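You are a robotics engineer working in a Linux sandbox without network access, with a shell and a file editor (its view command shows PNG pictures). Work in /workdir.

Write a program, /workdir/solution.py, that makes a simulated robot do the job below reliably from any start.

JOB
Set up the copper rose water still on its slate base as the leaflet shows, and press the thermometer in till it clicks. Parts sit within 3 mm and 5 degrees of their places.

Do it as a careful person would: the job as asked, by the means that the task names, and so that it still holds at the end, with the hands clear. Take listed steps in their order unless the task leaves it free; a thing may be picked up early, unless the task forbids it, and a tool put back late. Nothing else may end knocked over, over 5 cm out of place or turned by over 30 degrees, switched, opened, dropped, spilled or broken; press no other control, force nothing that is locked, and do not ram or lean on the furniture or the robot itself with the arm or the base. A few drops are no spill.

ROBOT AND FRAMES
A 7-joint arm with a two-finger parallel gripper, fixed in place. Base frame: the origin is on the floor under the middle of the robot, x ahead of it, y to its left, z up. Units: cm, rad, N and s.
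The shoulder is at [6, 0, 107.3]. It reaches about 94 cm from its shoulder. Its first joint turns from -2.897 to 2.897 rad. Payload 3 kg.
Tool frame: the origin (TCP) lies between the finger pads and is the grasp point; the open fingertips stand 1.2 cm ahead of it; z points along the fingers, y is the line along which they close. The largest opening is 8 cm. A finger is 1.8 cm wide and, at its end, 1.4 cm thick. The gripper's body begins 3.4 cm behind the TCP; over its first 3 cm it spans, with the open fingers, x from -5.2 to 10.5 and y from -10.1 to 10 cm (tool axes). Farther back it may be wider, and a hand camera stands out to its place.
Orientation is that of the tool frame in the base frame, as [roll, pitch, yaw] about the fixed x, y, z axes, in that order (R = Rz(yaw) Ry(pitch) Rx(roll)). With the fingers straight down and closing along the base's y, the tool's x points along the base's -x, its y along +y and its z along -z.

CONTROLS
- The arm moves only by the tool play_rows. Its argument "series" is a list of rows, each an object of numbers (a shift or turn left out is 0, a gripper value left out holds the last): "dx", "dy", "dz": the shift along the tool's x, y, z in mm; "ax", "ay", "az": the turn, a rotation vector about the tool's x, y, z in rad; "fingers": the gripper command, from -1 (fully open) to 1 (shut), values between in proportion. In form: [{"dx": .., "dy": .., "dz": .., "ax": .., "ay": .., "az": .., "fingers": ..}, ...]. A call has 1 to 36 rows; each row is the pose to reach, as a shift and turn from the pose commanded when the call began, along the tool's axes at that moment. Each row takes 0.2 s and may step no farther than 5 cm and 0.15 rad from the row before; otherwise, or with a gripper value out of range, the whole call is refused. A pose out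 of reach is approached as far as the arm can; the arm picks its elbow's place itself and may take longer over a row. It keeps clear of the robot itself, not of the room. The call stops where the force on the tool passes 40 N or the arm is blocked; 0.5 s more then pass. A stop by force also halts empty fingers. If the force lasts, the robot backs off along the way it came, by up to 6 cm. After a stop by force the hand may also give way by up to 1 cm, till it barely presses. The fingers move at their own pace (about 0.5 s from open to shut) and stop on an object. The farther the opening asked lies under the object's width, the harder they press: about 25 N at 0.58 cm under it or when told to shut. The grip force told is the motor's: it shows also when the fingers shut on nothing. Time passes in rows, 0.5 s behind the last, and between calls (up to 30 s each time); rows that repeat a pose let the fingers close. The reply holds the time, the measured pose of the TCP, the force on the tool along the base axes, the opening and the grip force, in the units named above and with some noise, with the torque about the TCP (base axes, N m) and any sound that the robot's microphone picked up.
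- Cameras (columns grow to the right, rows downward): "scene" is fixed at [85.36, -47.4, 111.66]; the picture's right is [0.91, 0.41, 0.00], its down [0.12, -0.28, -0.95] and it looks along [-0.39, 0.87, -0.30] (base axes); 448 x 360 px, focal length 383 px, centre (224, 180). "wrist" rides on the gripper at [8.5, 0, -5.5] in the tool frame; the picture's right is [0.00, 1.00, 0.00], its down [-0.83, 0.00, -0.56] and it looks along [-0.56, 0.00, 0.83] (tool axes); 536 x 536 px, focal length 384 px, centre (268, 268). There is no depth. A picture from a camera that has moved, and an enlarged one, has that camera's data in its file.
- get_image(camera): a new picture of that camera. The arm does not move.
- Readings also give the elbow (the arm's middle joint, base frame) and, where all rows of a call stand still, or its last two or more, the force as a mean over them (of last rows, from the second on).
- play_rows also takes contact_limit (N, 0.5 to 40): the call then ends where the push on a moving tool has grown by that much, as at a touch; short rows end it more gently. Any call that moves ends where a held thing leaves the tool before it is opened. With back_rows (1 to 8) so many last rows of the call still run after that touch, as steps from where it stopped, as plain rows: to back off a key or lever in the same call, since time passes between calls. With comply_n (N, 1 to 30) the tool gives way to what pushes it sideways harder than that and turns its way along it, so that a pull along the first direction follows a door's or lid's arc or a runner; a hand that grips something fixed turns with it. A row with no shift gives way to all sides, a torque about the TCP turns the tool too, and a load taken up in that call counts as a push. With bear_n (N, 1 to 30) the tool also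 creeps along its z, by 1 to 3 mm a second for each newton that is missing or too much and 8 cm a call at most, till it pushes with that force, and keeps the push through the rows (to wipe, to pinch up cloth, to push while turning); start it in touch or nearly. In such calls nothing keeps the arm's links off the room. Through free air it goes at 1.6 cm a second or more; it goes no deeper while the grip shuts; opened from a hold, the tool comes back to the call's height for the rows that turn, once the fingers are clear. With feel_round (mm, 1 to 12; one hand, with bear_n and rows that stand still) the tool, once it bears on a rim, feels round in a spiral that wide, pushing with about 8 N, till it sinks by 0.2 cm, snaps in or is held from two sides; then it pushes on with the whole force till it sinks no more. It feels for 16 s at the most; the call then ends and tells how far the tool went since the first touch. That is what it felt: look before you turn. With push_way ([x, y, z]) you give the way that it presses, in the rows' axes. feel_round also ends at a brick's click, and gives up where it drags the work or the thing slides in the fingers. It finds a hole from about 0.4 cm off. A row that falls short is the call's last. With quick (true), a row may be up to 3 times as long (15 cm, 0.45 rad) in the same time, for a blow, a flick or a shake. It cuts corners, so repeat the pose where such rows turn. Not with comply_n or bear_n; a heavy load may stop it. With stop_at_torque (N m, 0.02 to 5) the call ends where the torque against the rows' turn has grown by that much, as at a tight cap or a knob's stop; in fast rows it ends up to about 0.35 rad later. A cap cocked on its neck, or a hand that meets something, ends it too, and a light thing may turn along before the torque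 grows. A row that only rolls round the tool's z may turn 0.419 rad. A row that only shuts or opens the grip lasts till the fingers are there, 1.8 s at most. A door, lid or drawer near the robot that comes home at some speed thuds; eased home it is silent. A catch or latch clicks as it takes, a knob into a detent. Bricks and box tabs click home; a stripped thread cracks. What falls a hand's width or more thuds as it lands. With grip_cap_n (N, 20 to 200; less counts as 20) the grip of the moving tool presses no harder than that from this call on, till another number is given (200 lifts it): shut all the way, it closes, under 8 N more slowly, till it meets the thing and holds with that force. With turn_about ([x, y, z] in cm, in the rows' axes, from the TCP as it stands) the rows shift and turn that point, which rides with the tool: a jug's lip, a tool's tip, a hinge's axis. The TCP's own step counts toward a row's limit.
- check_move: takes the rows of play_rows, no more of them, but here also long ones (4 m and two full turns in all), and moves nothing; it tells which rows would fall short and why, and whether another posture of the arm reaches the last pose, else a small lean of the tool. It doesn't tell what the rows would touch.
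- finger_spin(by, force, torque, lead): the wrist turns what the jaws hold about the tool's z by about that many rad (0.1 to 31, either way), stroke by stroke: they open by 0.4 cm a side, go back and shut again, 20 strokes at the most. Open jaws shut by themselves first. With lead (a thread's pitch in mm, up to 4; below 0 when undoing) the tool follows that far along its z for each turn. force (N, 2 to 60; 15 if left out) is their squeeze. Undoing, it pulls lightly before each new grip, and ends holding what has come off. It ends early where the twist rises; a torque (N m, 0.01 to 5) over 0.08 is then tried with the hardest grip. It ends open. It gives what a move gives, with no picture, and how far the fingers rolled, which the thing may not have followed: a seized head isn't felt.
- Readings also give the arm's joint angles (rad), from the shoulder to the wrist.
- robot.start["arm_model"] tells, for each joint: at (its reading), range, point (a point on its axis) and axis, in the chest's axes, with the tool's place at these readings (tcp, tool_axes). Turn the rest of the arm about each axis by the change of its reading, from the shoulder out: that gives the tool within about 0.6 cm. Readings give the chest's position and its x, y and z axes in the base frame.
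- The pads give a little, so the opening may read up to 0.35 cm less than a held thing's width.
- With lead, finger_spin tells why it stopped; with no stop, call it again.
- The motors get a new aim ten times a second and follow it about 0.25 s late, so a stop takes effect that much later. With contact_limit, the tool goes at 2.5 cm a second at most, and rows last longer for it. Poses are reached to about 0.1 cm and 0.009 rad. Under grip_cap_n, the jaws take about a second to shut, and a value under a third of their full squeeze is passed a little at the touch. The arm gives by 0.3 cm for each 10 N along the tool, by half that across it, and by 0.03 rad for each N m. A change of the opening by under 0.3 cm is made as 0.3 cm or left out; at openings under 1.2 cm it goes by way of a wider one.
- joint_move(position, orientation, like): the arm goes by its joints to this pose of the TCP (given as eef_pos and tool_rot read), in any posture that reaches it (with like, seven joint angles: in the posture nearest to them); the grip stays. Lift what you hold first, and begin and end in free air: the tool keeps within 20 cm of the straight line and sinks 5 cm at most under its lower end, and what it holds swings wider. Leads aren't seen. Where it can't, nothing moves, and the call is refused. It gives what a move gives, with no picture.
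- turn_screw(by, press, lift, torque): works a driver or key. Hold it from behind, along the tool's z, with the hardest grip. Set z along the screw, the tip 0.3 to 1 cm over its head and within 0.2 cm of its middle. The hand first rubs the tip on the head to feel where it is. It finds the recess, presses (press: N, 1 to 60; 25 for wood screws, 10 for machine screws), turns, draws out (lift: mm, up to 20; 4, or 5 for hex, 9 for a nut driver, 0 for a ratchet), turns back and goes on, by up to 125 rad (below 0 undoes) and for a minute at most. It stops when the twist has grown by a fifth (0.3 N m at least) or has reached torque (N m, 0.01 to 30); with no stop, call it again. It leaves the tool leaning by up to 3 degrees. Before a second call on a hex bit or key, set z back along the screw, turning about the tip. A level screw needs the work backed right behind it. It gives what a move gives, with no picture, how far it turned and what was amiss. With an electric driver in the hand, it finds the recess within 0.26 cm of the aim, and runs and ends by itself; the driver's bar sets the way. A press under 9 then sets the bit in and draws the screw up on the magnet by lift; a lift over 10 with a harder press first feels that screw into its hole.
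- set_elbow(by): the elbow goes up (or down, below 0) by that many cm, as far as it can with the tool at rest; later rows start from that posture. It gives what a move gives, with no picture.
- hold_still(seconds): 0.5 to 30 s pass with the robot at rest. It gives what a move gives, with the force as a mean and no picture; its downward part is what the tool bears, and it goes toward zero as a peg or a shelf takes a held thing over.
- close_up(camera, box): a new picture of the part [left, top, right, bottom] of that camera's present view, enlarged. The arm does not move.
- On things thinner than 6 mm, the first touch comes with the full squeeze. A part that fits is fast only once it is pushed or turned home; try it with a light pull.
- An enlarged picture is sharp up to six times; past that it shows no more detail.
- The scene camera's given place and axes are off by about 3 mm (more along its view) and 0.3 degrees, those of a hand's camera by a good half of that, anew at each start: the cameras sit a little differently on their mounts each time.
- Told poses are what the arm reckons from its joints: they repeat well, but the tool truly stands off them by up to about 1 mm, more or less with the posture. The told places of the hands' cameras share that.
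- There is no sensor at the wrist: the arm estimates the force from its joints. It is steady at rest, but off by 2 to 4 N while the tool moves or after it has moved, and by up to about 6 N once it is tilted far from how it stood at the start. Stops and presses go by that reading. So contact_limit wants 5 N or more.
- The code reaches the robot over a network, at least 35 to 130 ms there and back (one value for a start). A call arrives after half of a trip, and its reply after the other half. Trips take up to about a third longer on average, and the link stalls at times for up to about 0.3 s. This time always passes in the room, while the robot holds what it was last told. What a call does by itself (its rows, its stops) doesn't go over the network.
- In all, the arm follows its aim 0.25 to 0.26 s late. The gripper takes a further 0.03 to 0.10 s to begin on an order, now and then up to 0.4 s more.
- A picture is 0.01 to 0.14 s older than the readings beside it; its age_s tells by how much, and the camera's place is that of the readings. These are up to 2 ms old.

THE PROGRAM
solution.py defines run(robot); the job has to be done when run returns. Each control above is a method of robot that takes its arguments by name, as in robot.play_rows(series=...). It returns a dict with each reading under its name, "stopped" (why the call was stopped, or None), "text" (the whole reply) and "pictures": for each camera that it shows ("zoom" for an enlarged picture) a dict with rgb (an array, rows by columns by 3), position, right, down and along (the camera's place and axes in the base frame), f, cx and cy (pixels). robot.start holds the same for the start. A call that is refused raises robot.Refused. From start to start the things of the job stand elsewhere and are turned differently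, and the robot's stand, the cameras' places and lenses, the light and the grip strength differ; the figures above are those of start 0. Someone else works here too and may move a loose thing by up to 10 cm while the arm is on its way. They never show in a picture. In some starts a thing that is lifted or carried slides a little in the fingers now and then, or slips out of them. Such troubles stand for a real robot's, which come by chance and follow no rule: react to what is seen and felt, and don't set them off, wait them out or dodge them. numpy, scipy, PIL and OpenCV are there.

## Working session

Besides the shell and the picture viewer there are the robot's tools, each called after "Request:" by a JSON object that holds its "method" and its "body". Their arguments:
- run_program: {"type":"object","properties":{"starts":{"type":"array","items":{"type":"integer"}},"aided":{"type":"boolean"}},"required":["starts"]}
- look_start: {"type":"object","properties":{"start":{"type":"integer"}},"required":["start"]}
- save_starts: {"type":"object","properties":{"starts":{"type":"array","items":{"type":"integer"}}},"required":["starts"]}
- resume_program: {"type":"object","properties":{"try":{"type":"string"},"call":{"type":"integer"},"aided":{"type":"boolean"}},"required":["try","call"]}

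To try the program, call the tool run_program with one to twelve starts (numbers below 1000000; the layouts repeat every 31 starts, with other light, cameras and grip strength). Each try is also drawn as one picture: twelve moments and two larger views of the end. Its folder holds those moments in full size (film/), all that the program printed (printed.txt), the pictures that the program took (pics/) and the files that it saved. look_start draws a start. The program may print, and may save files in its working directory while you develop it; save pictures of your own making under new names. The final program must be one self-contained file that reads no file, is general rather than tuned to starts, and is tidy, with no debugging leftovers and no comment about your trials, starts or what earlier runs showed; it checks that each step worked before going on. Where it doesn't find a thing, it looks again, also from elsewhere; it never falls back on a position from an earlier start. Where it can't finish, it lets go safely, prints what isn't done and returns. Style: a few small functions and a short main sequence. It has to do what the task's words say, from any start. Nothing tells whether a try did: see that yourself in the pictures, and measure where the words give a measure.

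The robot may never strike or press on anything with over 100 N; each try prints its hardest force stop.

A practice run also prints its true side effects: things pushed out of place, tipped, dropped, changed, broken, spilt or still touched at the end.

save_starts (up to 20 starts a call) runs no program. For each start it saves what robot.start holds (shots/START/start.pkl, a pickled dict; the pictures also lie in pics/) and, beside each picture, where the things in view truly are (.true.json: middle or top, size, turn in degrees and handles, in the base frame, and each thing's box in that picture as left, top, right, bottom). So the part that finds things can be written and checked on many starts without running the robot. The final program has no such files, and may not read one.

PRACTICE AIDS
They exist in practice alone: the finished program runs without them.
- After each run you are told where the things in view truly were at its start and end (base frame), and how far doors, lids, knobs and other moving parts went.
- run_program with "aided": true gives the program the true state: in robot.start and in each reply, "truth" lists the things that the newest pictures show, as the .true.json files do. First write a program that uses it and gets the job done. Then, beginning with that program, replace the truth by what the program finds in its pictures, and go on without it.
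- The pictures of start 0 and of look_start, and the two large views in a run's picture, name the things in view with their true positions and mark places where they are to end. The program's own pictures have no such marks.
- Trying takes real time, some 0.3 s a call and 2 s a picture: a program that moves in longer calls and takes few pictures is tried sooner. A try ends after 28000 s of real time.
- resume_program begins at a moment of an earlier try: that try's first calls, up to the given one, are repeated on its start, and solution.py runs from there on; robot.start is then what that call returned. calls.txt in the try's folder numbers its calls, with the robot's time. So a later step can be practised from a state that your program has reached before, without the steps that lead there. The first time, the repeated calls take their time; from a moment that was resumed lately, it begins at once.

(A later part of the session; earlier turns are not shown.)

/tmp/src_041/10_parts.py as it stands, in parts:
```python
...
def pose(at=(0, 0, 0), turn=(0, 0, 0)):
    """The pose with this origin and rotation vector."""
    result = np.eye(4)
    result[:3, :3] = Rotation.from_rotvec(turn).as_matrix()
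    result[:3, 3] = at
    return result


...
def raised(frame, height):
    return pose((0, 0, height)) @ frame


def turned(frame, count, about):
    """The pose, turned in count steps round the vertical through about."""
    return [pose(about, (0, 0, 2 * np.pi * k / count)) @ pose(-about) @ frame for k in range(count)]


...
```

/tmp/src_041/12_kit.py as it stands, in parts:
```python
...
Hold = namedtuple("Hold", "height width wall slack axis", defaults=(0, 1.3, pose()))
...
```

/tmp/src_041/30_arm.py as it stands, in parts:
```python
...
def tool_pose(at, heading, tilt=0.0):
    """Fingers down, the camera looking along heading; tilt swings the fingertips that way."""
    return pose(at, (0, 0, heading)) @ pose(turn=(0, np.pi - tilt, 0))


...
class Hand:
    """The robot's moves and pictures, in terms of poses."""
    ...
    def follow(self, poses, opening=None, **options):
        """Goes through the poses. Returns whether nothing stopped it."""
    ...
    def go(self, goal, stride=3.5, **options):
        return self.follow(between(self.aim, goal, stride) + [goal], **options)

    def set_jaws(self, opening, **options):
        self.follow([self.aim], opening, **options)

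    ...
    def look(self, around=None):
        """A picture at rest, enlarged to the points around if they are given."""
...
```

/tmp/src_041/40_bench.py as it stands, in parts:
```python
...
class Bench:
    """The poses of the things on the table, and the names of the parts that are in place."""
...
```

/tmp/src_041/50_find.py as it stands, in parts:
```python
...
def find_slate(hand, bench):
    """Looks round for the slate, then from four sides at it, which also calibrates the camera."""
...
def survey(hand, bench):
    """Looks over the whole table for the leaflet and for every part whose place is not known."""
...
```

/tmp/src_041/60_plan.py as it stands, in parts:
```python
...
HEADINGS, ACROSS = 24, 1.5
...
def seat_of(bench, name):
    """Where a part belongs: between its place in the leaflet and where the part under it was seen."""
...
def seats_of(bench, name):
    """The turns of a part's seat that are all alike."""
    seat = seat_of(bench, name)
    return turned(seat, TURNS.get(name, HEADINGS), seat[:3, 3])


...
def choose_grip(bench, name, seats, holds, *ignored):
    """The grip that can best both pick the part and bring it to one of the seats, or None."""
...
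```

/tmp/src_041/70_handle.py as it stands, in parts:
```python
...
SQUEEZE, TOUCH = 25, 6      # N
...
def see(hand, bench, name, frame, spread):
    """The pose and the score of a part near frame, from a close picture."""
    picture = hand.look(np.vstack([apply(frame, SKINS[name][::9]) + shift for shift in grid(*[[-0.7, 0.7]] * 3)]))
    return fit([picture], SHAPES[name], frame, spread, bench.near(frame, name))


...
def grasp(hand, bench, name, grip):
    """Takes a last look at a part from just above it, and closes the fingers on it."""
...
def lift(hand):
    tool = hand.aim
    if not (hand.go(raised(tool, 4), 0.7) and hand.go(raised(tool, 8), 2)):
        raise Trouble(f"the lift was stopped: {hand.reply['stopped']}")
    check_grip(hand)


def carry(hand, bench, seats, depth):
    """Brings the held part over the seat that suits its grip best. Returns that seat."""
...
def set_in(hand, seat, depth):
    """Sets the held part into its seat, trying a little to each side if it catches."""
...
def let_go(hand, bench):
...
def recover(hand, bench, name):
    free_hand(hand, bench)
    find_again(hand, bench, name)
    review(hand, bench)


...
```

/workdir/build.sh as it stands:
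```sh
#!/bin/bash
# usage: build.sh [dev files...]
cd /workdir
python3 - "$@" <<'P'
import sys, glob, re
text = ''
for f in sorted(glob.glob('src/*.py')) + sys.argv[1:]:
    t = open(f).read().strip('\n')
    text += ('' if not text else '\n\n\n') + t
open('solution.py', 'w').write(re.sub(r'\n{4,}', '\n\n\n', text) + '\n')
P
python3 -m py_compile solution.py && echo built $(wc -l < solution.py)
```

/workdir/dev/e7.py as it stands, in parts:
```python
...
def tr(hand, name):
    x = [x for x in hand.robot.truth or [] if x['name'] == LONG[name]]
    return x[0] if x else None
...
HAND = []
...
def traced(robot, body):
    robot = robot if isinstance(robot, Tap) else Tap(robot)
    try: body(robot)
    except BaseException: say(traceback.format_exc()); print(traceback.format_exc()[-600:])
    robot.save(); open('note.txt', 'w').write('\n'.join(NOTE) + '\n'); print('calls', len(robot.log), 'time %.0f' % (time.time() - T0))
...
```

View /workdir/pics/m.png

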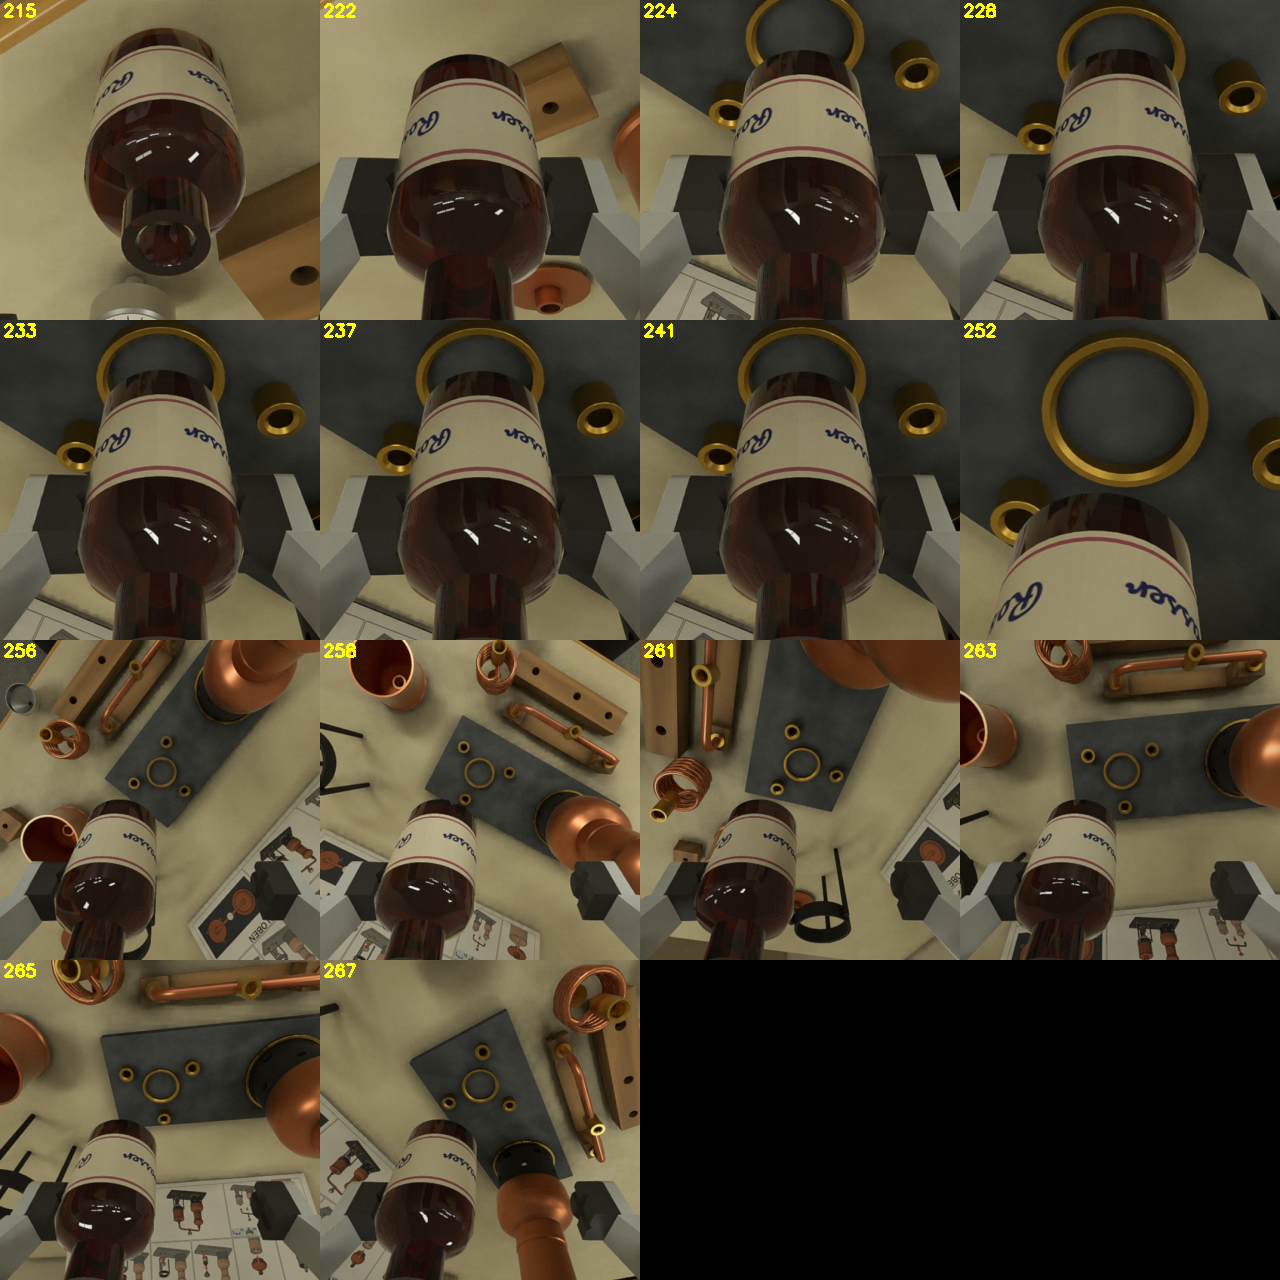

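```bash
cd /workdir && python3 - <<'E'
import glob, cv2, numpy as np
def ims(run, a, b, k=1):
    fs = sorted((int(f.split('/')[-1].split('_')[0]), f) for f in glob.glob('runs/%s/pics/*.png' % run))
    out = []
    for n, f in [x for x in fs if a <= x[0] <= b][::k]:
        im = cv2.resize(cv2.imread(f), (160, 160), interpolation=cv2.INTER_AREA); cv2.putText(im, str(n), (3, 16), 0, .5, (0, 255, 255), 2); out.append(im)
    return out
A = ims('041_start230', 256, 440, 3)[:24] + ims('041_start229', 270, 440, 3)[:24]
A += [0 * A[0]] * (-len(A) % 8)
cv2.imwrite('pics/m.png', np.vstack([np.hstack(A[i:i + 8]) for i in range(0, len(A), 8)]))
E
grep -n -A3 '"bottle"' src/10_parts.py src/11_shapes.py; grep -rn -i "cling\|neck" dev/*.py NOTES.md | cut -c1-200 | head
```

```text
src/11_shapes.py:15:    "bottle": [lathe([0, 0, 1.65, 0, 1.86, .22, 1.86, 1.39]),
src/11_shapes.py-16-               lathe([1.87, 1.39, 1.87, 4.17]),
src/11_shapes.py-17-               lathe([1.86, 4.17, 1.86, 4.66, 1.67, 5.14, 1.35, 5.4, .89, 5.62, .89, 6.77, .6, 6.77, .49, 5.82])],
src/11_shapes.py-18-    "funnel": [lathe([0, 0, .45, 0, .45, 1.49, .95, 1.49, .95, 1.8, 2.1, 3.08, 2.1, 4.08, 2.03, 4.08, 2.03, 3.11, .33, 1.58, .33, 0])],
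dev/e4.py:3:'tripod':(12.0,3.85,.4),'cooler pot':(7.0,3.8,.3),'cooling coil':(10.6,0,1.5),'cooler lid':(2.1,0,2.2),'swan neck pipe':(7.2,0,1.5),'dial thermometer':(2.6,0,3.0)}
dev/e4.py:18:        if n == 'swan neck pipe': c[:2] = T(0.9, 0, 0)[:2]
dev/e4.py:19:        obs = np.array([[*y['centre'][:2], max(y['size'][:2])/2, y['foot_top_z'][1]] for m, y in t.items() if m not in (n, 'swan neck pipe')] + [[*T(k,0,0)[:2],1.2,82.3] for k in range(-8
dev/e4.py:22:        if n == 'swan neck pipe': ds = [a - az + (np.pi if a - az < -1.7 else 0)]
dev/e5.py:10:    P = true_pose(t['swan neck pipe']); P[2, 3] = 74
dev/e6.py:4:    P = true_pose(t['swan neck pipe']); P[2, 3] = 75.8; S = P @ pose((0.27, 10.47, 0))
dev/explib.py:35:    p = t['swan neck pipe']; a = np.radians(p['yaw'])
dev/fix.py:3:    S,t=start(i); T=true_pose(t['swan neck pipe']); T[2,3]=74; T=T@pose((0.27,10.47,0)); return S,T
dev/log.py:4: ['spirit burner','wick holder','stove ring','copper boiler','sieve plate','copper column','petal basket','copper helmet','rose water bottle','steel funnel','tripod','cooler pot','cooling
dev/p1.py:4:    S,t=start(i); b=Bench(); T=true_pose(t['swan neck pipe']); T[2,3]=75.8; b.poses['slate']=T@pose((.27,10.47,0))
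```

View /workdir/pics/m.png

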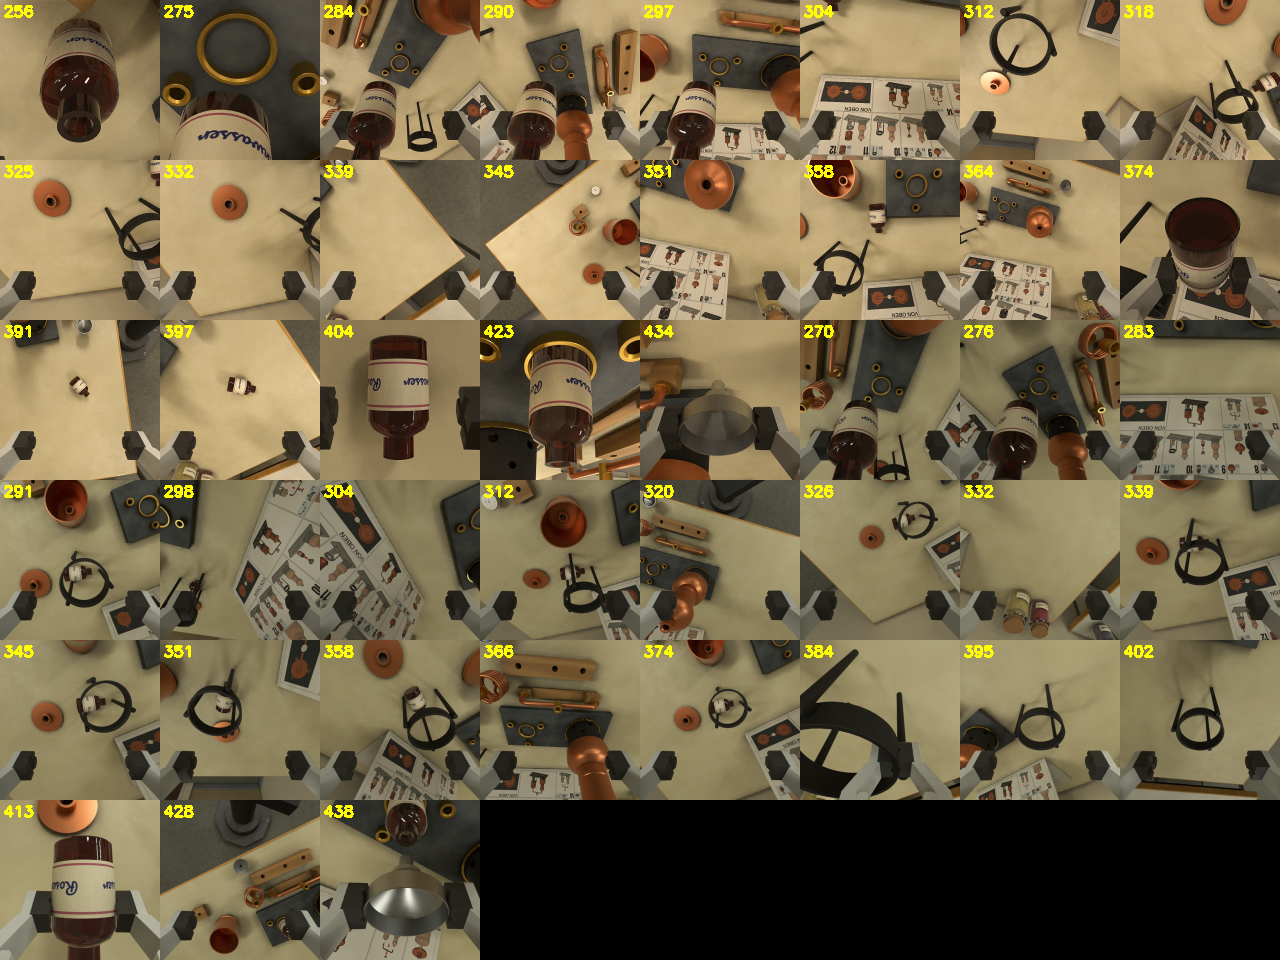

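```bash
cd /workdir && cat > dev/x5.py <<'E'
def body(robot):
    global wipe_off
    hand, bench = Hand(robot), Bench(); HAND[:] = [hand]
    find_slate(hand, bench); survey(hand, bench)
    wipe, wipe_off = wipe_off, lambda hand: None
    home = bench.poses['bottle'].copy(); res = []
    holds = [Hold(6.65, 1.8)] * 14 + [Hold(4.0, 3.7)] * 8
    for k, hold in enumerate(holds):
        on = np.linalg.norm((bench.poses['bottle'] - seat_of(bench, 'bottle'))[:3, 3]) < 1
        seats = turned(home, HEADINGS, home[:3, 3]) if on else seats_of(bench, 'bottle')
        try:
            grip = choose_grip(bench, 'bottle', seats, [hold])
            grasp(hand, bench, 'bottle', grip); w = hand.opening; lift(hand)
            seat = carry(hand, bench, seats, 1.2); n = len(robot.log)
            set_in(hand, seat, 1.2); n = len(robot.log) - n
            let_go(hand, bench)
            F, s = see(hand, bench, 'bottle', seat, [.15, .15, .15, .03, .03, 0]); x = tr(hand, 'bottle')
            dz = x['foot_top_z'][0] - seat[2, 3] if x else 9
            res.append('%.0f:%s%s' % (hold.height, 'CLING' if dz > 1 else 'ok', '' if n <= 2 else '(%d)' % n))
            if dz > 1: break
            bench.poses['bottle'] = pose((*F[:2, 3], seat[2, 3]))
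        except Trouble as t:
            res.append('T:%s' % t); recover(hand, bench, 'bottle')
    print(*res)
def run(robot): traced(robot, body)
E
./build.sh dev/log.py dev/e7.py dev/x5.py
```

```text
built 1497
```

Request:
{"method": "run_program", "body": {"starts": [229,230], "aided": true}}

```text
start 229: the program ran to its end; ended at 589 s after 362 calls; force stops 0; side effects: still bottle is still touched; picture: runs/042_start229/film.png
truly, at the start (base frame, cm): spirit burner middle [17.4, 38.2, 75.6], turned 90.0 degrees; wick holder middle [29.5, 27.4, 77.7], turned -45.0 degrees; stove ring middle [23.5, 47.8, 77.3], turned -44.0 degrees; copper boiler middle [33.4, 60.1, 77.8], turned -133.0 degrees; sieve plate middle [22.6, 30.3, 74.9], turned 22.0 degrees; copper column middle [18.5, 76.2, 77.1], turned -179.0 degrees; petal basket middle [6.7, 48.0, 76.8], turned 166.0 degrees; copper helmet middle [13.2, 56.8, 77.1], turned 72.0 degrees; rose water bottle middle [51.7, -1.1, 77.4], turned 106.0 degrees; steel funnel middle [37.8, 11.6, 76.0], turned 24.0 degrees; tripod middle [69.6, 22.6, 80.2], turned 138.0 degrees; cooler pot middle [58.0, 14.0, 77.9], turned -18.0 degrees; cooling coil middle [44.3, 17.7, 79.7], turned 40.0 degrees; cooler lid middle [78.9, 13.0, 75.1], turned -123.0 degrees; swan neck pipe middle [37.0, 28.5, 78.5], turned -45.0 degrees; dial thermometer middle [60.0, -0.3, 75.3], turned 18.0 degrees
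truly, at the end (base frame, cm): spirit burner middle [17.4, 38.2, 75.6], turned 90.0 degrees; wick holder middle [29.5, 27.4, 77.7], turned -45.0 degrees; stove ring middle [23.5, 47.8, 77.3], turned -44.0 degrees; copper boiler middle [33.4, 60.1, 77.8], turned -133.0 degrees; sieve plate middle [22.6, 30.3, 74.9], turned 22.0 degrees; copper column middle [18.5, 76.2, 77.1], turned -179.0 degrees; petal basket middle [6.7, 48.0, 76.8], turned 166.0 degrees; copper helmet middle [13.2, 56.8, 77.1], turned 72.0 degrees; rose water bottle middle [49.7, 30.7, 85.2], turned -139.0 degrees; steel funnel middle [37.8, 11.6, 76.0], turned 24.0 degrees; tripod middle [69.6, 22.6, 80.2], turned 138.0 degrees; cooler pot middle [58.0, 14.0, 77.9], turned -18.0 degrees; cooling coil middle [44.3, 17.7, 79.7], turned 40.0 degrees; cooler lid middle [78.9, 13.0, 75.1], turned -123.0 degrees; swan neck pipe middle [37.0, 28.5, 78.5], turned -45.0 degrees; dial thermometer middle [60.0, -0.3, 75.3], turned 18.0 degrees
7:ok 7:ok 7:ok 7:ok 7:ok 7:ok 7:ok(6) 7:ok 7:ok 7:ok 7:ok 7:ok 7:ok 7:ok 4:ok 4:ok 4:ok(10) 4:ok 4:ok 4:ok 4:CLING
calls 362 time 554

start 230: the program ran to its end; ended at 628 s after 375 calls; force stops 0; side effects: none; picture: runs/042_start230/film.png
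truly, at the start (base frame, cm): spirit burner middle [12.2, 69.7, 75.6], turned -165.0 degrees; wick holder middle [26.0, 38.0, 77.7], turned -45.0 degrees; stove ring middle [20.7, 59.3, 77.3], turned -33.0 degrees; copper boiler middle [29.3, 69.9, 77.8], turned -159.0 degrees; sieve plate middle [14.0, 49.8, 74.9], turned 38.0 degrees; copper column middle [21.9, 83.0, 77.1], turned 101.0 degrees; petal basket middle [1.2, 76.8, 76.8], turned -3.0 degrees; copper helmet middle [3.1, 63.7, 77.1], turned 6.0 degrees; rose water bottle middle [41.6, 27.5, 77.4], turned 124.0 degrees; steel funnel middle [20.9, 46.1, 76.0], turned 125.0 degrees; tripod middle [67.9, 41.1, 80.2], turned 77.0 degrees; cooler pot middle [56.9, 28.4, 77.9], turned 60.0 degrees; cooling coil middle [57.7, 14.4, 79.7], turned 102.0 degrees; swan neck pipe middle [33.4, 39.1, 78.5], turned -45.0 degrees; dial thermometer middle [45.0, 18.5, 75.3], turned -11.0 degrees
truly, at the end (base frame, cm): spirit burner middle [12.2, 69.7, 75.6], turned -165.0 degrees; wick holder middle [26.0, 38.0, 77.7], turned -45.0 degrees; stove ring middle [20.7, 59.3, 77.3], turned -33.0 degrees; copper boiler middle [29.3, 69.9, 77.8], turned -159.0 degrees; sieve plate middle [14.0, 49.8, 74.9], turned 38.0 degrees; copper column middle [21.9, 83.0, 77.1], turned 101.0 degrees; petal basket middle [1.2, 76.8, 76.8], turned -3.0 degrees; copper helmet middle [3.1, 63.7, 77.1], turned 6.0 degrees; rose water bottle middle [41.6, 27.6, 77.4], turned 133.0 degrees; steel funnel middle [20.9, 46.1, 76.0], turned 125.0 degrees; tripod middle [67.9, 41.1, 80.2], turned 77.0 degrees; cooler pot middle [56.9, 28.4, 77.9], turned 60.0 degrees; cooling coil middle [57.7, 14.4, 79.7], turned 102.0 degrees; swan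 neck pipe middle [33.4, 39.1, 78.5], turned -45.0 degrees; dial thermometer middle [45.0, 18.5, 75.3], turned -11.0 degrees; slate base middle [40.9, 46.5, 75.5], turned -45.0 degrees
7:ok 7:ok 7:ok 7:ok 7:ok 7:ok 7:ok(10) 7:ok 7:ok 7:ok 7:ok 7:ok 7:ok 7:ok 4:ok 4:ok 4:ok 4:ok 4:ok 4:ok 4:ok 4:ok
calls 375 time 575
```

```bash
cd /workdir && for s in 229 230; do echo == $s; grep -E "grip#|lower#" runs/042_start$s/note.txt | awk '{ $2=""; print }' | cut -c1-110 | awk '/lower/{printf "%s\n", $0; next} {n=split($0,a," e\\["); printf "%s e[%s |", $1, a[2]}' | head -34; done
```

```text
== 229
grip#43 e[-0.01 -0.05 -0. ] t0/0.2 |grip#45 e[-0.05 -0.04 0.07] t1/0.3 |lower#47 
grip#58 e[-0.06 -0.07 -0.03] t0/0.4 |grip#60 e[-0.05 -0.06 -0.02] t1/0.5 |lower#62 
grip#73 e[-0.07 -0.03 0.04] t1/0.7 |grip#75 e[-0.05 -0. 0.01] t0/0.0 |lower#77 
grip#88 e[-0.08 -0.08 0.01] t0/0.5 |grip#90 e[-0.04 -0.05 -0.03] t1/0.7 |lower#92  touch
grip#103 e[-0.01 0.01 0.03] t0/0.4 |grip#105 e[-0.05 -0.07 -0.01] t0/0.4 |lower#107 
grip#118 e[-0. -0.08 0.03] t1/0.9 |grip#120 e[ 0.01 -0.01 -0.04] t1/0.4 |lower#122 
grip#133 e[-0.06 0. 0.03] t0/0.4 |grip#135 e[-0.06 -0.05 -0.03] t0/0.4 |lower#137  touch
grip#139 e[ 0.02 -0.06 0.01] t0/0.3 |lower#141 
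grip#152 e[-0.01 0.01 -0.04] t0/0.5 |grip#154 e[-0.05 0. -0.04] t1/0.3 |lower#156 
grip#167 e[-0. -0.03 0.02] t1/0.7 |grip#169 e[ 0.02 -0.02 0.01] t0/0.3 |lower#171  touch
grip#182 e[-0.06 -0.05 -0.01] t0/0.7 |grip#184 e[ 0.02 -0.04 0.02] t1/0.3 |lower#186 
grip#197 e[0.01 0.04 0.04] t0/0.4 |grip#199 e[ 0.02 -0.05 0.03] t0/0.2 |lower#201 
grip#212 e[ 0.01 -0.1 0.02] t0/0.4 |grip#214 e[-0.06 0. -0.01] t1/0.4 |lower#216 
grip#227 e[ 0. 0.01 -0.04] t0/0.5 |grip#229 e[-0.02 -0.04 0.05] t0/0.1 |lower#231 
grip#242 e[-0.07 -0.01 0.01] t0/0.5 |grip#244 e[-0.06 0.02 -0.04] t0/0.1 |lower#246 
grip#257 e[-0.11 -0.03 0.12] t0/0.4 |grip#259 e[-0.09 -0.12 0.04] t1/0.3 |lower#261 
grip#272 e[ 0.01 -0.06 0.01] t0/0.6 |grip#274 e[-0. -0.04 0.04] t1/0.7 |lower#276  touch
grip#287 e[ 0.03 -0.04 -0.04] t0/0.5 |grip#289 e[-0.04 0.02 0.02] t1/0.2 |lower#291  touch
grip#293 e[-0.03 -0.05 -0. ] t1/0.2 |lower#295  touch
grip#297 e[-0.01 -0.06 -0.02] t1/0.2 |lower#299 
grip#310 e[-0.03 -0.08 0.03] t0/0.6 |grip#312 e[-0.1 0.01 0.06] t1/0.6 |lower#314 
grip#325 e[-0.02 -0.02 -0.05] t0/0.8 |grip#327 e[-0.03 -0.01 -0.08] t1/0.3 |lower#329  touch
grip#340 e[-0.07 0.02 0.01] t0/0.5 |grip#342 e[-0.04 -0.02 0.02] t1/0.2 |lower#344  touch
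grip#355 e[-0.05 -0.08 0.04] t0/0.4 |grip#357 e[-0.05 -0.01 -0.05] t1/0.2 |lower#359 
== 230
grip#45 e[-0.01 0.09 0.03] t0/0.5 |grip#47 e[-0.01 0.03 -0.02] t0/0.1 |lower#49 
grip#60 e[-0.04 0.05 0.02] t1/0.4 |grip#62 e[-0.07 0.01 -0. ] t0/0.3 |lower#64  touch
grip#75 e[ 0. 0.07 -0.01] t1/0.4 |grip#77 e[-0.02 -0.02 0. ] t0/0.2 |lower#79 
grip#90 e[-0.05 0.03 -0.01] t1/0.5 |grip#92 e[ 0.01 0.04 -0.02] t0/0.3 |lower#94  touch
grip#105 e[0.02 0.03 0.02] t0/0.2 |grip#107 e[-0.06 0.04 0.01] t0/0.1 |lower#109 
grip#120 e[-0.04 0.07 0.01] t1/0.6 |grip#122 e[-0.04 0.03 -0.03] t0/0.2 |lower#124 
grip#135 e[-0.08 -0. -0.02] t1/0.4 |grip#137 e[-0.08 0.01 -0.05] t0/0.5 |lower#139  touch
grip#141 e[-0. 0.04 -0.04] t0/0.3 |lower#143  touch
grip#145 e[-0.04 -0.01 -0. ] t0/0.3 |lower#147 
grip#158 e[-0.01 -0. 0.04] t1/0.5 |grip#160 e[-0.05 0.03 0.06] t0/0.3 |lower#162 
grip#173 e[-0.03 0.01 0. ] t0/0.2 |grip#175 e[-0.03 0.07 -0.07] t0/0.3 |lower#177 
grip#188 e[-0.11 0.06 0.04] t0/0.3 |grip#190 e[0.01 0.04 0. ] t0/0.2 |lower#192 
grip#203 e[-0. 0.06 -0.02] t0/0.4 |grip#205 e[-0.04 0.02 -0.02] t0/0.1 |lower#207 
grip#218 e[0.01 0.08 0.03] t0/0.3 |grip#220 e[-0.02 0.02 0. ] t0/0.1 |lower#222  touch
grip#233 e[-0.02 0.06 -0.04] t0/0.4 |grip#235 e[-0.02 0.02 -0.03] t0/0.2 |lower#237 
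grip#248 e[-0.04 0.08 -0.04] t1/0.4 |grip#250 e[-0.03 0.02 0.03] t0/0.5 |lower#252 
grip#263 e[-0.04 0.12 0.05] t0/0.1 |grip#265 e[ 0.03 0.07 -0.04] t0/0.2 |lower#267 
grip#278 e[-0.09 0. 0.03] t0/0.1 |grip#280 e[ 0.04 -0. -0.04] t0/0.5 |lower#282 
grip#293 e[-0. 0.05 0. ] t0/0.2 |grip#295 e[-0.09 0. -0.07] t0/0.4 |lower#297 
grip#308 e[-0.06 0.09 -0.05] t0/0.2 |grip#310 e[ 0.06 0. -0.07] t0/0.5 |lower#312 
grip#323 e[0.06 0.09 0. ] t0/0.3 |grip#325 e[-0.07 0.02 0.02] t0/0.3 |lower#327 
grip#338 e[ 0.01 0.06 -0. ] t1/1.1 |grip#340 e[-0. 0.06 -0.01] t0/0.4 |lower#342 
grip#353 e[ 0.03 0.07 -0.01] t0/0.3 |grip#355 e[0.01 0.03 0.01] t0/0.4 |lower#357 
grip#368 e[-0.05 0.02 -0.04] t0/0.4 |grip#370 e[ 0.04 0.12 -0.01] t0/0.3 |lower#372 
```

```bash
cd /workdir && cat > dev/x6.py <<'E'
def body(robot):
    hand, bench = Hand(robot), Bench(); HAND[:] = [hand]
    find_slate(hand, bench); survey(hand, bench)
    rng = np.random.default_rng(int(abs(hand.tool[0, 3]) * 100)); res = []
    grip = choose_grip(bench, 'bottle', seats_of(bench, 'bottle'), [Hold(6.65, 1.8)])
    grasp(hand, bench, 'bottle', grip); lift(hand); seat = carry(hand, bench, seats_of(bench, 'bottle'), 1.2); set_in(hand, seat, 1.2)
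    hand.held = None; hand.set_jaws(5); hand.go(raised(hand.aim, 1.5)); base = seat[:3, 3]; head = np.arctan2(-hand.tool[0, 1], hand.tool[1, 1])
    for height, width, count in ((6.65, 1.8, 70), (4.0, 3.7, 50)):
        n = 0
        for k in range(count):
            T = tool_pose(base + [*rng.normal(0, .04, 2), height + 0.3 + rng.normal(0, .05)], head + rng.uniform(-0.25, 0.25))
            hand.follow([raised(T, 1.5), T, T], width + 1.3); hand.set_jaws(0, grip_cap_n=SQUEEZE)
            if abs(hand.opening - width) > 0.4: res.append('lost'); return print(*res, n)
            hand.follow([raised(T, 0.5)] + [raised(T, 0.8)] * 12 + [raised(T, 0.3), raised(T, -0.03)])
            hand.set_jaws(width + 1.3); hand.follow([raised(T, 0.4), raised(T, 1), raised(T, 1), raised(T, 1)])
            hand.look(); x = tr(hand, 'bottle'); n += 1
            if x['foot_top_z'][0] - base[2] > 0.3 or x['tilt'] > 3: res.append('CLING at'); break
        res.append('%.1f: %d;' % (height, n))
        if 'CLING at' in res: break
    print(*res)
def run(robot): traced(robot, body)
E
./build.sh dev/log.py dev/e7.py dev/x6.py
```

```text
built 1493
```

Request:
{"method": "run_program", "body": {"starts": [229,230], "aided": true}}

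```text
start 229: the program ran to its end; ended at 164 s after 83 calls; force stops 0; side effects: none; picture: runs/043_start229/film.png
truly, at the start (base frame, cm): spirit burner middle [17.4, 38.2, 75.6], turned 90.0 degrees; wick holder middle [29.5, 27.4, 77.7], turned -45.0 degrees; stove ring middle [23.5, 47.8, 77.3], turned -44.0 degrees; copper boiler middle [33.4, 60.1, 77.8], turned -133.0 degrees; sieve plate middle [22.6, 30.3, 74.9], turned 22.0 degrees; copper column middle [18.5, 76.2, 77.1], turned -179.0 degrees; petal basket middle [6.7, 48.0, 76.8], turned 166.0 degrees; copper helmet middle [13.2, 56.8, 77.1], turned 72.0 degrees; rose water bottle middle [51.7, -1.1, 77.4], turned 106.0 degrees; steel funnel middle [37.8, 11.6, 76.0], turned 24.0 degrees; tripod middle [69.6, 22.6, 80.2], turned 138.0 degrees; cooler pot middle [58.0, 14.0, 77.9], turned -18.0 degrees; cooling coil middle [44.3, 17.7, 79.7], turned 40.0 degrees; cooler lid middle [78.9, 13.0, 75.1], turned -123.0 degrees; swan neck pipe middle [37.0, 28.5, 78.5], turned -45.0 degrees; dial thermometer middle [60.0, -0.3, 75.3], turned 18.0 degrees
truly, at the end (base frame, cm): spirit burner middle [17.4, 38.2, 75.6], turned 90.0 degrees; wick holder middle [29.5, 27.4, 77.7], turned -45.0 degrees; stove ring middle [23.5, 47.8, 77.3], turned -44.0 degrees; copper boiler middle [33.4, 60.1, 77.8], turned -133.0 degrees; sieve plate middle [22.6, 30.3, 74.9], turned 22.0 degrees; copper column middle [18.5, 76.2, 77.1], turned -179.0 degrees; petal basket middle [6.7, 48.0, 76.8], turned 166.0 degrees; copper helmet middle [13.2, 56.8, 77.1], turned 72.0 degrees; rose water bottle middle [50.0, 30.3, 79.2], turned 151.0 degrees; steel funnel middle [37.8, 11.6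, 76.0], turned 24.0 degrees; tripod middle [69.6, 22.6, 80.2], turned 138.0 degrees; cooler pot middle [58.0, 14.0, 77.9], turned -18.0 degrees; cooling coil middle [44.3, 17.7, 79.7], turned 40.0 degrees; cooler lid middle [78.9, 13.0, 75.1], turned -123.0 degrees; swan neck pipe middle [37.0, 28.5, 78.5], turned -45.0 degrees; dial thermometer middle [60.0, -0.3, 75.3], turned 18.0 degrees
T], width + 1.3); hand.set_jaws(0, grip_cap_n=SQUEEZE)
    ~~~~~~~~~~~^^^^^^^^^^^^^^^^^^^^^^^^^^^^^^^^^^^^^
  File "solution.py", line 620, in follow
    self.note(self.robot.play_rows(series=rows, **options), poses[len(rows) - 1])
              ~~~~~~~~~~~~~~~~~~~~^^^^^^^^^^^^^^^^^^^^^^^^
  File "solution.py", line 1386, in call
    r = f(**kw)
    return self._answer()
           ~~~~~~~~~~~~^^
Refused: row 1 steps farther than a row can; nothing moved

calls 82 time 148

start 230: the program ran to its end; ended at 137 s after 58 calls; force stops 0; side effects: none; picture: runs/043_start230/film.png
truly, at the start (base frame, cm): spirit burner middle [12.2, 69.7, 75.6], turned -165.0 degrees; wick holder middle [26.0, 38.0, 77.7], turned -45.0 degrees; stove ring middle [20.7, 59.3, 77.3], turned -33.0 degrees; copper boiler middle [29.3, 69.9, 77.8], turned -159.0 degrees; sieve plate middle [14.0, 49.8, 74.9], turned 38.0 degrees; copper column middle [21.9, 83.0, 77.1], turned 101.0 degrees; petal basket middle [1.2, 76.8, 76.8], turned -3.0 degrees; copper helmet middle [3.1, 63.7, 77.1], turned 6.0 degrees; rose water bottle middle [41.6, 27.5, 77.4], turned 124.0 degrees; steel funnel middle [20.9, 46.1, 76.0], turned 125.0 degrees; tripod middle [67.9, 41.1, 80.2], turned 77.0 degrees; cooler pot middle [56.9, 28.4, 77.9], turned 60.0 degrees; cooling coil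 middle [57.7, 14.4, 79.7], turned 102.0 degrees; swan neck pipe middle [33.4, 39.1, 78.5], turned -45.0 degrees; dial thermometer middle [45.0, 18.5, 75.3], turned -11.0 degrees
truly, at the end (base frame, cm): spirit burner middle [12.2, 69.7, 75.6], turned -165.0 degrees; wick holder middle [26.0, 38.0, 77.7], turned -45.0 degrees; stove ring middle [20.7, 59.3, 77.3], turned -33.0 degrees; copper boiler middle [29.3, 69.9, 77.8], turned -159.0 degrees; sieve plate middle [14.0, 49.8, 74.9], turned 38.0 degrees; copper column middle [21.9, 83.0, 77.1], turned 101.0 degrees; petal basket middle [1.2, 76.8, 76.8], turned -3.0 degrees; copper helmet middle [3.1, 63.7, 77.1], turned 6.0 degrees; rose water bottle middle [46.5, 40.9, 79.2], turned 139.0 degrees; steel funnel middle [20.9, 46.1, 76.0], turned 125.0 degrees; tripod middle [67.9, 41.1, 80.2], turned 77.0 degrees; cooler pot middle [56.9, 28.4, 77.9], turned 60.0 degrees; cooling coil middle [57.7, 14.4, 79.7], turned 102.0 degrees; swan neck pipe middle [33.4, 39.1, 78.5], turned -45.0 degrees; dial thermometer middle [45.0, 18.5, 75.3], turned -11.0 degrees; slate base middle [40.9, 46.5, 75.5], turned -45.0 degrees
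T], width + 1.3); hand.set_jaws(0, grip_cap_n=SQUEEZE)
    ~~~~~~~~~~~^^^^^^^^^^^^^^^^^^^^^^^^^^^^^^^^^^^^^
  File "solution.py", line 620, in follow
    self.note(self.robot.play_rows(series=rows, **options), poses[len(rows) - 1])
              ~~~~~~~~~~~~~~~~~~~~^^^^^^^^^^^^^^^^^^^^^^^^
  File "solution.py", line 1386, in call
    r = f(**kw)
    return self._answer()
           ~~~~~~~~~~~~^^
Refused: row 1 steps farther than a row can; nothing moved

calls 57 time 120
```

```bash
cd /workdir && sed -i 's/hand.follow(\[raised(T, 1.5), T, T\], width + 1.3)/hand.follow(between(hand.aim, raised(T, 1.5)) + [T, T], width + 1.3)/; s/hand.set_jaws(5); hand.go/hand.set_jaws(5.0); hand.go/' dev/x6.py && ./build.sh dev/log.py dev/e7.py dev/x6.py
```

```text
built 1493
```

Request:
{"method": "run_program", "body": {"starts": [229,230], "aided": true}}

```text
start 229: the program ran to its end; ended at 1151 s after 768 calls; force stops 2, the hardest at 40 N; side effects: none; picture: runs/044_start229/film.png
truly, at the start (base frame, cm): spirit burner middle [17.4, 38.2, 75.6], turned 90.0 degrees; wick holder middle [29.5, 27.4, 77.7], turned -45.0 degrees; stove ring middle [23.5, 47.8, 77.3], turned -44.0 degrees; copper boiler middle [33.4, 60.1, 77.8], turned -133.0 degrees; sieve plate middle [22.6, 30.3, 74.9], turned 22.0 degrees; copper column middle [18.5, 76.2, 77.1], turned -179.0 degrees; petal basket middle [6.7, 48.0, 76.8], turned 166.0 degrees; copper helmet middle [13.2, 56.8, 77.1], turned 72.0 degrees; rose water bottle middle [51.7, -1.1, 77.4], turned 106.0 degrees; steel funnel middle [37.8, 11.6, 76.0], turned 24.0 degrees; tripod middle [69.6, 22.6, 80.2], turned 138.0 degrees; cooler pot middle [58.0, 14.0, 77.9], turned -18.0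 degrees; cooling coil middle [44.3, 17.7, 79.7], turned 40.0 degrees; cooler lid middle [78.9, 13.0, 75.1], turned -123.0 degrees; swan neck pipe middle [37.0, 28.5, 78.5], turned -45.0 degrees; dial thermometer middle [60.0, -0.3, 75.3], turned 18.0 degrees
truly, at the end (base frame, cm): spirit burner middle [17.4, 38.2, 75.6], turned 90.0 degrees; wick holder middle [29.5, 27.4, 77.7], turned -45.0 degrees; stove ring middle [23.5, 47.8, 77.3], turned -44.0 degrees; copper boiler middle [33.4, 60.1, 77.8], turned -133.0 degrees; sieve plate middle [22.6, 30.3, 74.9], turned 22.0 degrees; copper column middle [18.5, 76.2, 77.1], turned -179.0 degrees; petal basket middle [6.7, 48.0, 76.8], turned 166.0 degrees; copper helmet middle [13.2, 56.8, 77.1], turned 72.0 degrees; rose water bottle middle [50.1, 30.2, 79.2], turned 169.0 degrees; steel funnel middle [37.8, 11.6, 76.0], turned 24.0 degrees; tripod middle [69.6, 22.6, 80.2], turned 138.0 degrees; cooler pot middle [58.0, 14.0, 77.9], turned -18.0 degrees; cooling coil middle [44.3, 17.7, 79.7], turned 40.0 degrees; cooler lid middle [78.9, 13.0, 75.1], turned -123.0 degrees; swan neck pipe middle [37.0, 28.5, 78.5], turned -45.0 degrees; dial thermometer middle [60.0, -0.3, 75.3], turned 18.0 degrees
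6.7: 70; 4.0: 50;
calls 768 time 930

start 230: the program ran to its end; ended at 510 s after 311 calls; force stops 4, the hardest at 40 N; side effects: still bottle is still touched; picture: runs/044_start230/film.png
truly, at the start (base frame, cm): spirit burner middle [12.2, 69.7, 75.6], turned -165.0 degrees; wick holder middle [26.0, 38.0, 77.7], turned -45.0 degrees; stove ring middle [20.7, 59.3, 77.3], turned -33.0 degrees; copper boiler middle [29.3, 69.9, 77.8], turned -159.0 degrees; sieve plate middle [14.0, 49.8, 74.9], turned 38.0 degrees; copper column middle [21.9, 83.0, 77.1], turned 101.0 degrees; petal basket middle [1.2, 76.8, 76.8], turned -3.0 degrees; copper helmet middle [3.1, 63.7, 77.1], turned 6.0 degrees; rose water bottle middle [41.6, 27.5, 77.4], turned 124.0 degrees; steel funnel middle [20.9, 46.1, 76.0], turned 125.0 degrees; tripod middle [67.9, 41.1, 80.2], turned 77.0 degrees; cooler pot middle [56.9, 28.4, 77.9], turned 60.0 degrees; cooling coil middle [57.7, 14.4, 79.7], turned 102.0 degrees; swan neck pipe middle [33.4, 39.1, 78.5], turned -45.0 degrees; dial thermometer middle [45.0, 18.5, 75.3], turned -11.0 degrees
truly, at the end (base frame, cm): spirit burner middle [12.2, 69.7, 75.6], turned -165.0 degrees; wick holder middle [26.0, 38.0, 77.7], turned -45.0 degrees; stove ring middle [20.7, 59.3, 77.3], turned -33.0 degrees; copper boiler middle [29.3, 69.9, 77.8], turned -159.0 degrees; sieve plate middle [14.0, 49.8, 74.9], turned 38.0 degrees; copper column middle [21.9, 83.0, 77.1], turned 101.0 degrees; petal basket middle [1.2, 76.8, 76.8], turned -3.0 degrees; copper helmet middle [3.1, 63.7, 77.1], turned 6.0 degrees; rose water bottle middle [46.4, 40.9, 79.2], turned 142.0 degrees; steel funnel middle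 [20.9, 46.1, 76.0], turned 125.0 degrees; tripod middle [67.9, 41.1, 80.2], turned 77.0 degrees; cooler pot middle [56.9, 28.4, 77.9], turned 60.0 degrees; cooling coil middle [57.7, 14.4, 79.7], turned 102.0 degrees; swan neck pipe middle [33.4, 39.1, 78.5], turned -45.0 degrees; dial thermometer middle [45.0, 18.5, 75.3], turned -11.0 degrees; slate base middle [40.9, 46.5, 75.5], turned -45.0 degrees
lost 43
calls 311 time 432
```

```bash
cd /workdir && python3 - <<'E'
import pickle, numpy as np
for r in ('044_start229', '044_start230'):
    L = pickle.load(open('runs/%s/log.pkl' % r, 'rb')); print(r)
    for e in L:
        s = e['state']
        if s['stopped'] and 'pic' not in e or (r.endswith('230') and e['n'] > 303): print(e['n'], e['name'], e['rows'], e['kw'], np.round(s['eef_pos'], 2), np.round(s['ft_force']), s['grip_width'], s['grip_force'], (s['stopped'] or '')[:80])
    print([L[i + 0]['state']['grip_width'] for i in range(len(L)) if 'grip_cap_n' in L[i]['kw']][::4])
for r in ('042_start229', '042_start230'):
    L = pickle.load(open('runs/%s/log.pkl' % r, 'rb'))
    print([(L[i]['state']['grip_width'], L[i + 5]['state']['grip_width']) for i in range(len(L)) if 'grip_cap_n' in L[i]['kw']])
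L = pickle.load(open('runs/042_start229/log.pkl', 'rb'))
for e in L[-16:]:
    s = e['state']; print(e['n'], e['name'], e['rows'], e['kw'], np.round(s['eef_pos'], 2), np.round(s['ft_force']), s['grip_width'], s['grip_force'], (s['stopped'] or '')[:80])
E
```

```text
044_start229
218 play_rows 1 {'grip_cap_n': 25} [50.09 30.33 82.72] [-0. -3.  2.] 1.73 16.1 stopped in row 1: the force on the tool passed its limit at 40 N (the readings a
381 play_rows 15 {} [50.16 30.31 82.71] [ 0. -1.  2.] 1.73 22.1 stopped in row 15: the force on the tool passed its limit at 40 N (the readings 
[1.73, 1.73, 1.73, 1.73, 1.73, 1.7, 1.7, 1.7, 1.7, 1.73, 1.65, 1.65, 1.67, 1.67, 1.73, 1.73, 1.65, 1.67, 3.62, 3.62, 3.65, 3.62, 3.62, 3.67, 3.62, 3.62, 3.62, 3.62, 3.65, 3.62, 3.62]
044_start230
49 play_rows 12 {'contact_limit': 6} [46.5  40.92 82.8 ] [-2. -1. -0.] 1.62 25.2 stopped in row 12: the force on the tool changed by as much as was asked; the co
96 play_rows 15 {} [46.42 40.89 82.76] [-0. -1.  0.] 1.68 25.2 stopped in row 15: the force on the tool passed its limit at 40 N (the readings 
234 play_rows 15 {} [46.43 40.85 82.73] [ 0. -1. -0.] 1.62 25.0 stopped in row 15: the force on the tool passed its limit at 40 N (the readings 
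246 play_rows 15 {} [46.41 40.86 82.73] [-1. -1.  0.] 1.71 25.2 stopped in row 15: the force on the tool passed its limit at 40 N (the readings 
304 play_rows 3 {} [46.53 41.03 82.82] [-1. -0.  0.] 3.13 0.1 
305 play_rows 1 {'grip_cap_n': 25} [46.53 41.03 82.83] [-1. -0.  0.] 1.74 24.7 
306 play_rows 15 {} [46.57 40.95 82.85] [-0. -0.  1.] 1.74 25.0 
307 play_rows 1 {} [46.56 40.94 82.69] [-0.  0. -0.] 3.13 0.0 
308 play_rows 4 {} [46.58 40.98 83.79] [0. 0. 0.] 3.13 0.1 
309 get_image 0 {'camera': 'wrist'} [46.58 40.98 83.79] [0. 0. 0.] 3.13 0.1 
310 play_rows 3 {} [46.47 40.98 82.71] [ 0. -1.  0.] 3.13 0.0 
311 play_rows 1 {'grip_cap_n': 25} [46.48 41.   82.78] [0. 0. 0.] 2.44 5.4 stopped in row 1: the force on the tool passed its limit at 40 N (the readings a
[1.65, 1.65, 1.68, 1.74, 1.71, 1.71, 1.74, 1.71, 1.74, 1.74, 1.62, 2.44]
[(1.73, 1.73), (1.73, 1.73), (1.73, 1.73), (1.7, 1.7), (1.65, 1.65), (1.67, 1.67), (1.62, 1.62), (1.67, 1.67), (1.62, 1.62), (1.7, 1.7), (1.73, 1.73), (1.7, 1.7), (1.73, 1.73), (1.7, 1.7), (3.62, 3.62), (3.65, 3.65), (3.62, 3.62), (3.62, 3.62), (3.62, 3.62), (3.59, 3.59), (3.67, 3.67)]
[(1.62, 1.62), (1.71, 1.71), (1.74, 1.74), (1.74, 1.74), (1.71, 1.71), (1.68, 1.68), (1.62, 1.62), (1.65, 1.65), (1.71, 1.71), (1.74, 1.74), (1.74, 1.74), (1.71, 1.71), (1.65, 1.65), (1.62, 1.62), (3.68, 3.65), (3.6, 3.6), (3.65, 3.65), (3.6, 3.6), (3.65, 3.65), (3.6, 3.6), (3.65, 3.65), (3.6, 3.6)]
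347 close_up 0 {'camera': 'wrist', 'box': [166, 165, 374, 373]} [51.81 -1.13 84.39] [ 1. -1.  2.] 5.0 0.0 
348 play_rows 5 {} [51.8  -1.14 84.35] [-1. -3.  3.] 5.0 0.1 
349 close_up 0 {'camera': 'wrist', 'box': [167, 171, 372, 376]} [51.8  -1.14 84.35] [-1. -3.  3.] 5.0 0.1 
350 play_rows 4 {} [51.89 -1.19 80.82] [-0. -4.  2.] 5.0 0.1 
351 play_rows 6 {'contact_limit': 6} [51.87 -1.15 78.27] [-2. -2.  1.] 5.0 0.1 
352 play_rows 1 {'grip_cap_n': 25} [51.86 -1.1  78.28] [-3. -2.  4.] 3.67 22.9 
353 play_rows 7 {} [51.84 -1.16 82.33] [-1. -4. -3.] 3.67 22.3 
354 play_rows 3 {} [51.86 -1.15 86.32] [-2. -2.  0.] 3.67 23.0 
355 close_up 0 {'camera': 'wrist', 'box': [120, 213, 442, 535]} [51.86 -1.15 86.32] [-2. -2.  0.] 3.67 23.0 
356 play_rows 18 {} [50.06 30.31 83.77] [-0. -4.  0.] 3.67 22.5 
357 close_up 0 {'camera': 'wrist', 'box': [101, 198, 439, 536]} [50.06 30.31 83.77] [-0. -4.  0.] 3.67 22.5 
358 play_rows 6 {'contact_limit': 6} [50.06 30.29 81.63] [-1. -4.  2.] 3.67 22.9 
359 play_rows 12 {'contact_limit': 6} [50.08 30.3  80.1 ] [ 1. -1.  3.] 3.67 22.6 
360 play_rows 1 {} [50.08 30.26 80.04] [ 2. -2.  1.] 4.94 0.1 
361 play_rows 7 {} [50.11 30.24 86.03] [ 0. -3.  2.] 4.97 0.1 
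362 close_up 0 {'camera': 'wrist', 'box': [163, 167, 376, 380]} [50.11 30.24 86.03] [ 0. -3.  2.] 4.97 0.1 
```

```bash
cd /workdir && sed -i 's/holds = .*/holds = [Hold(6.65, 1.8)] * 50/; s/    print(\*res)/    print(len(res), *[r for r in res if r != "7:ok"])/' dev/x5.py && ./build.sh dev/log.py dev/e7.py dev/x5.py
```

```text
built 1497
```

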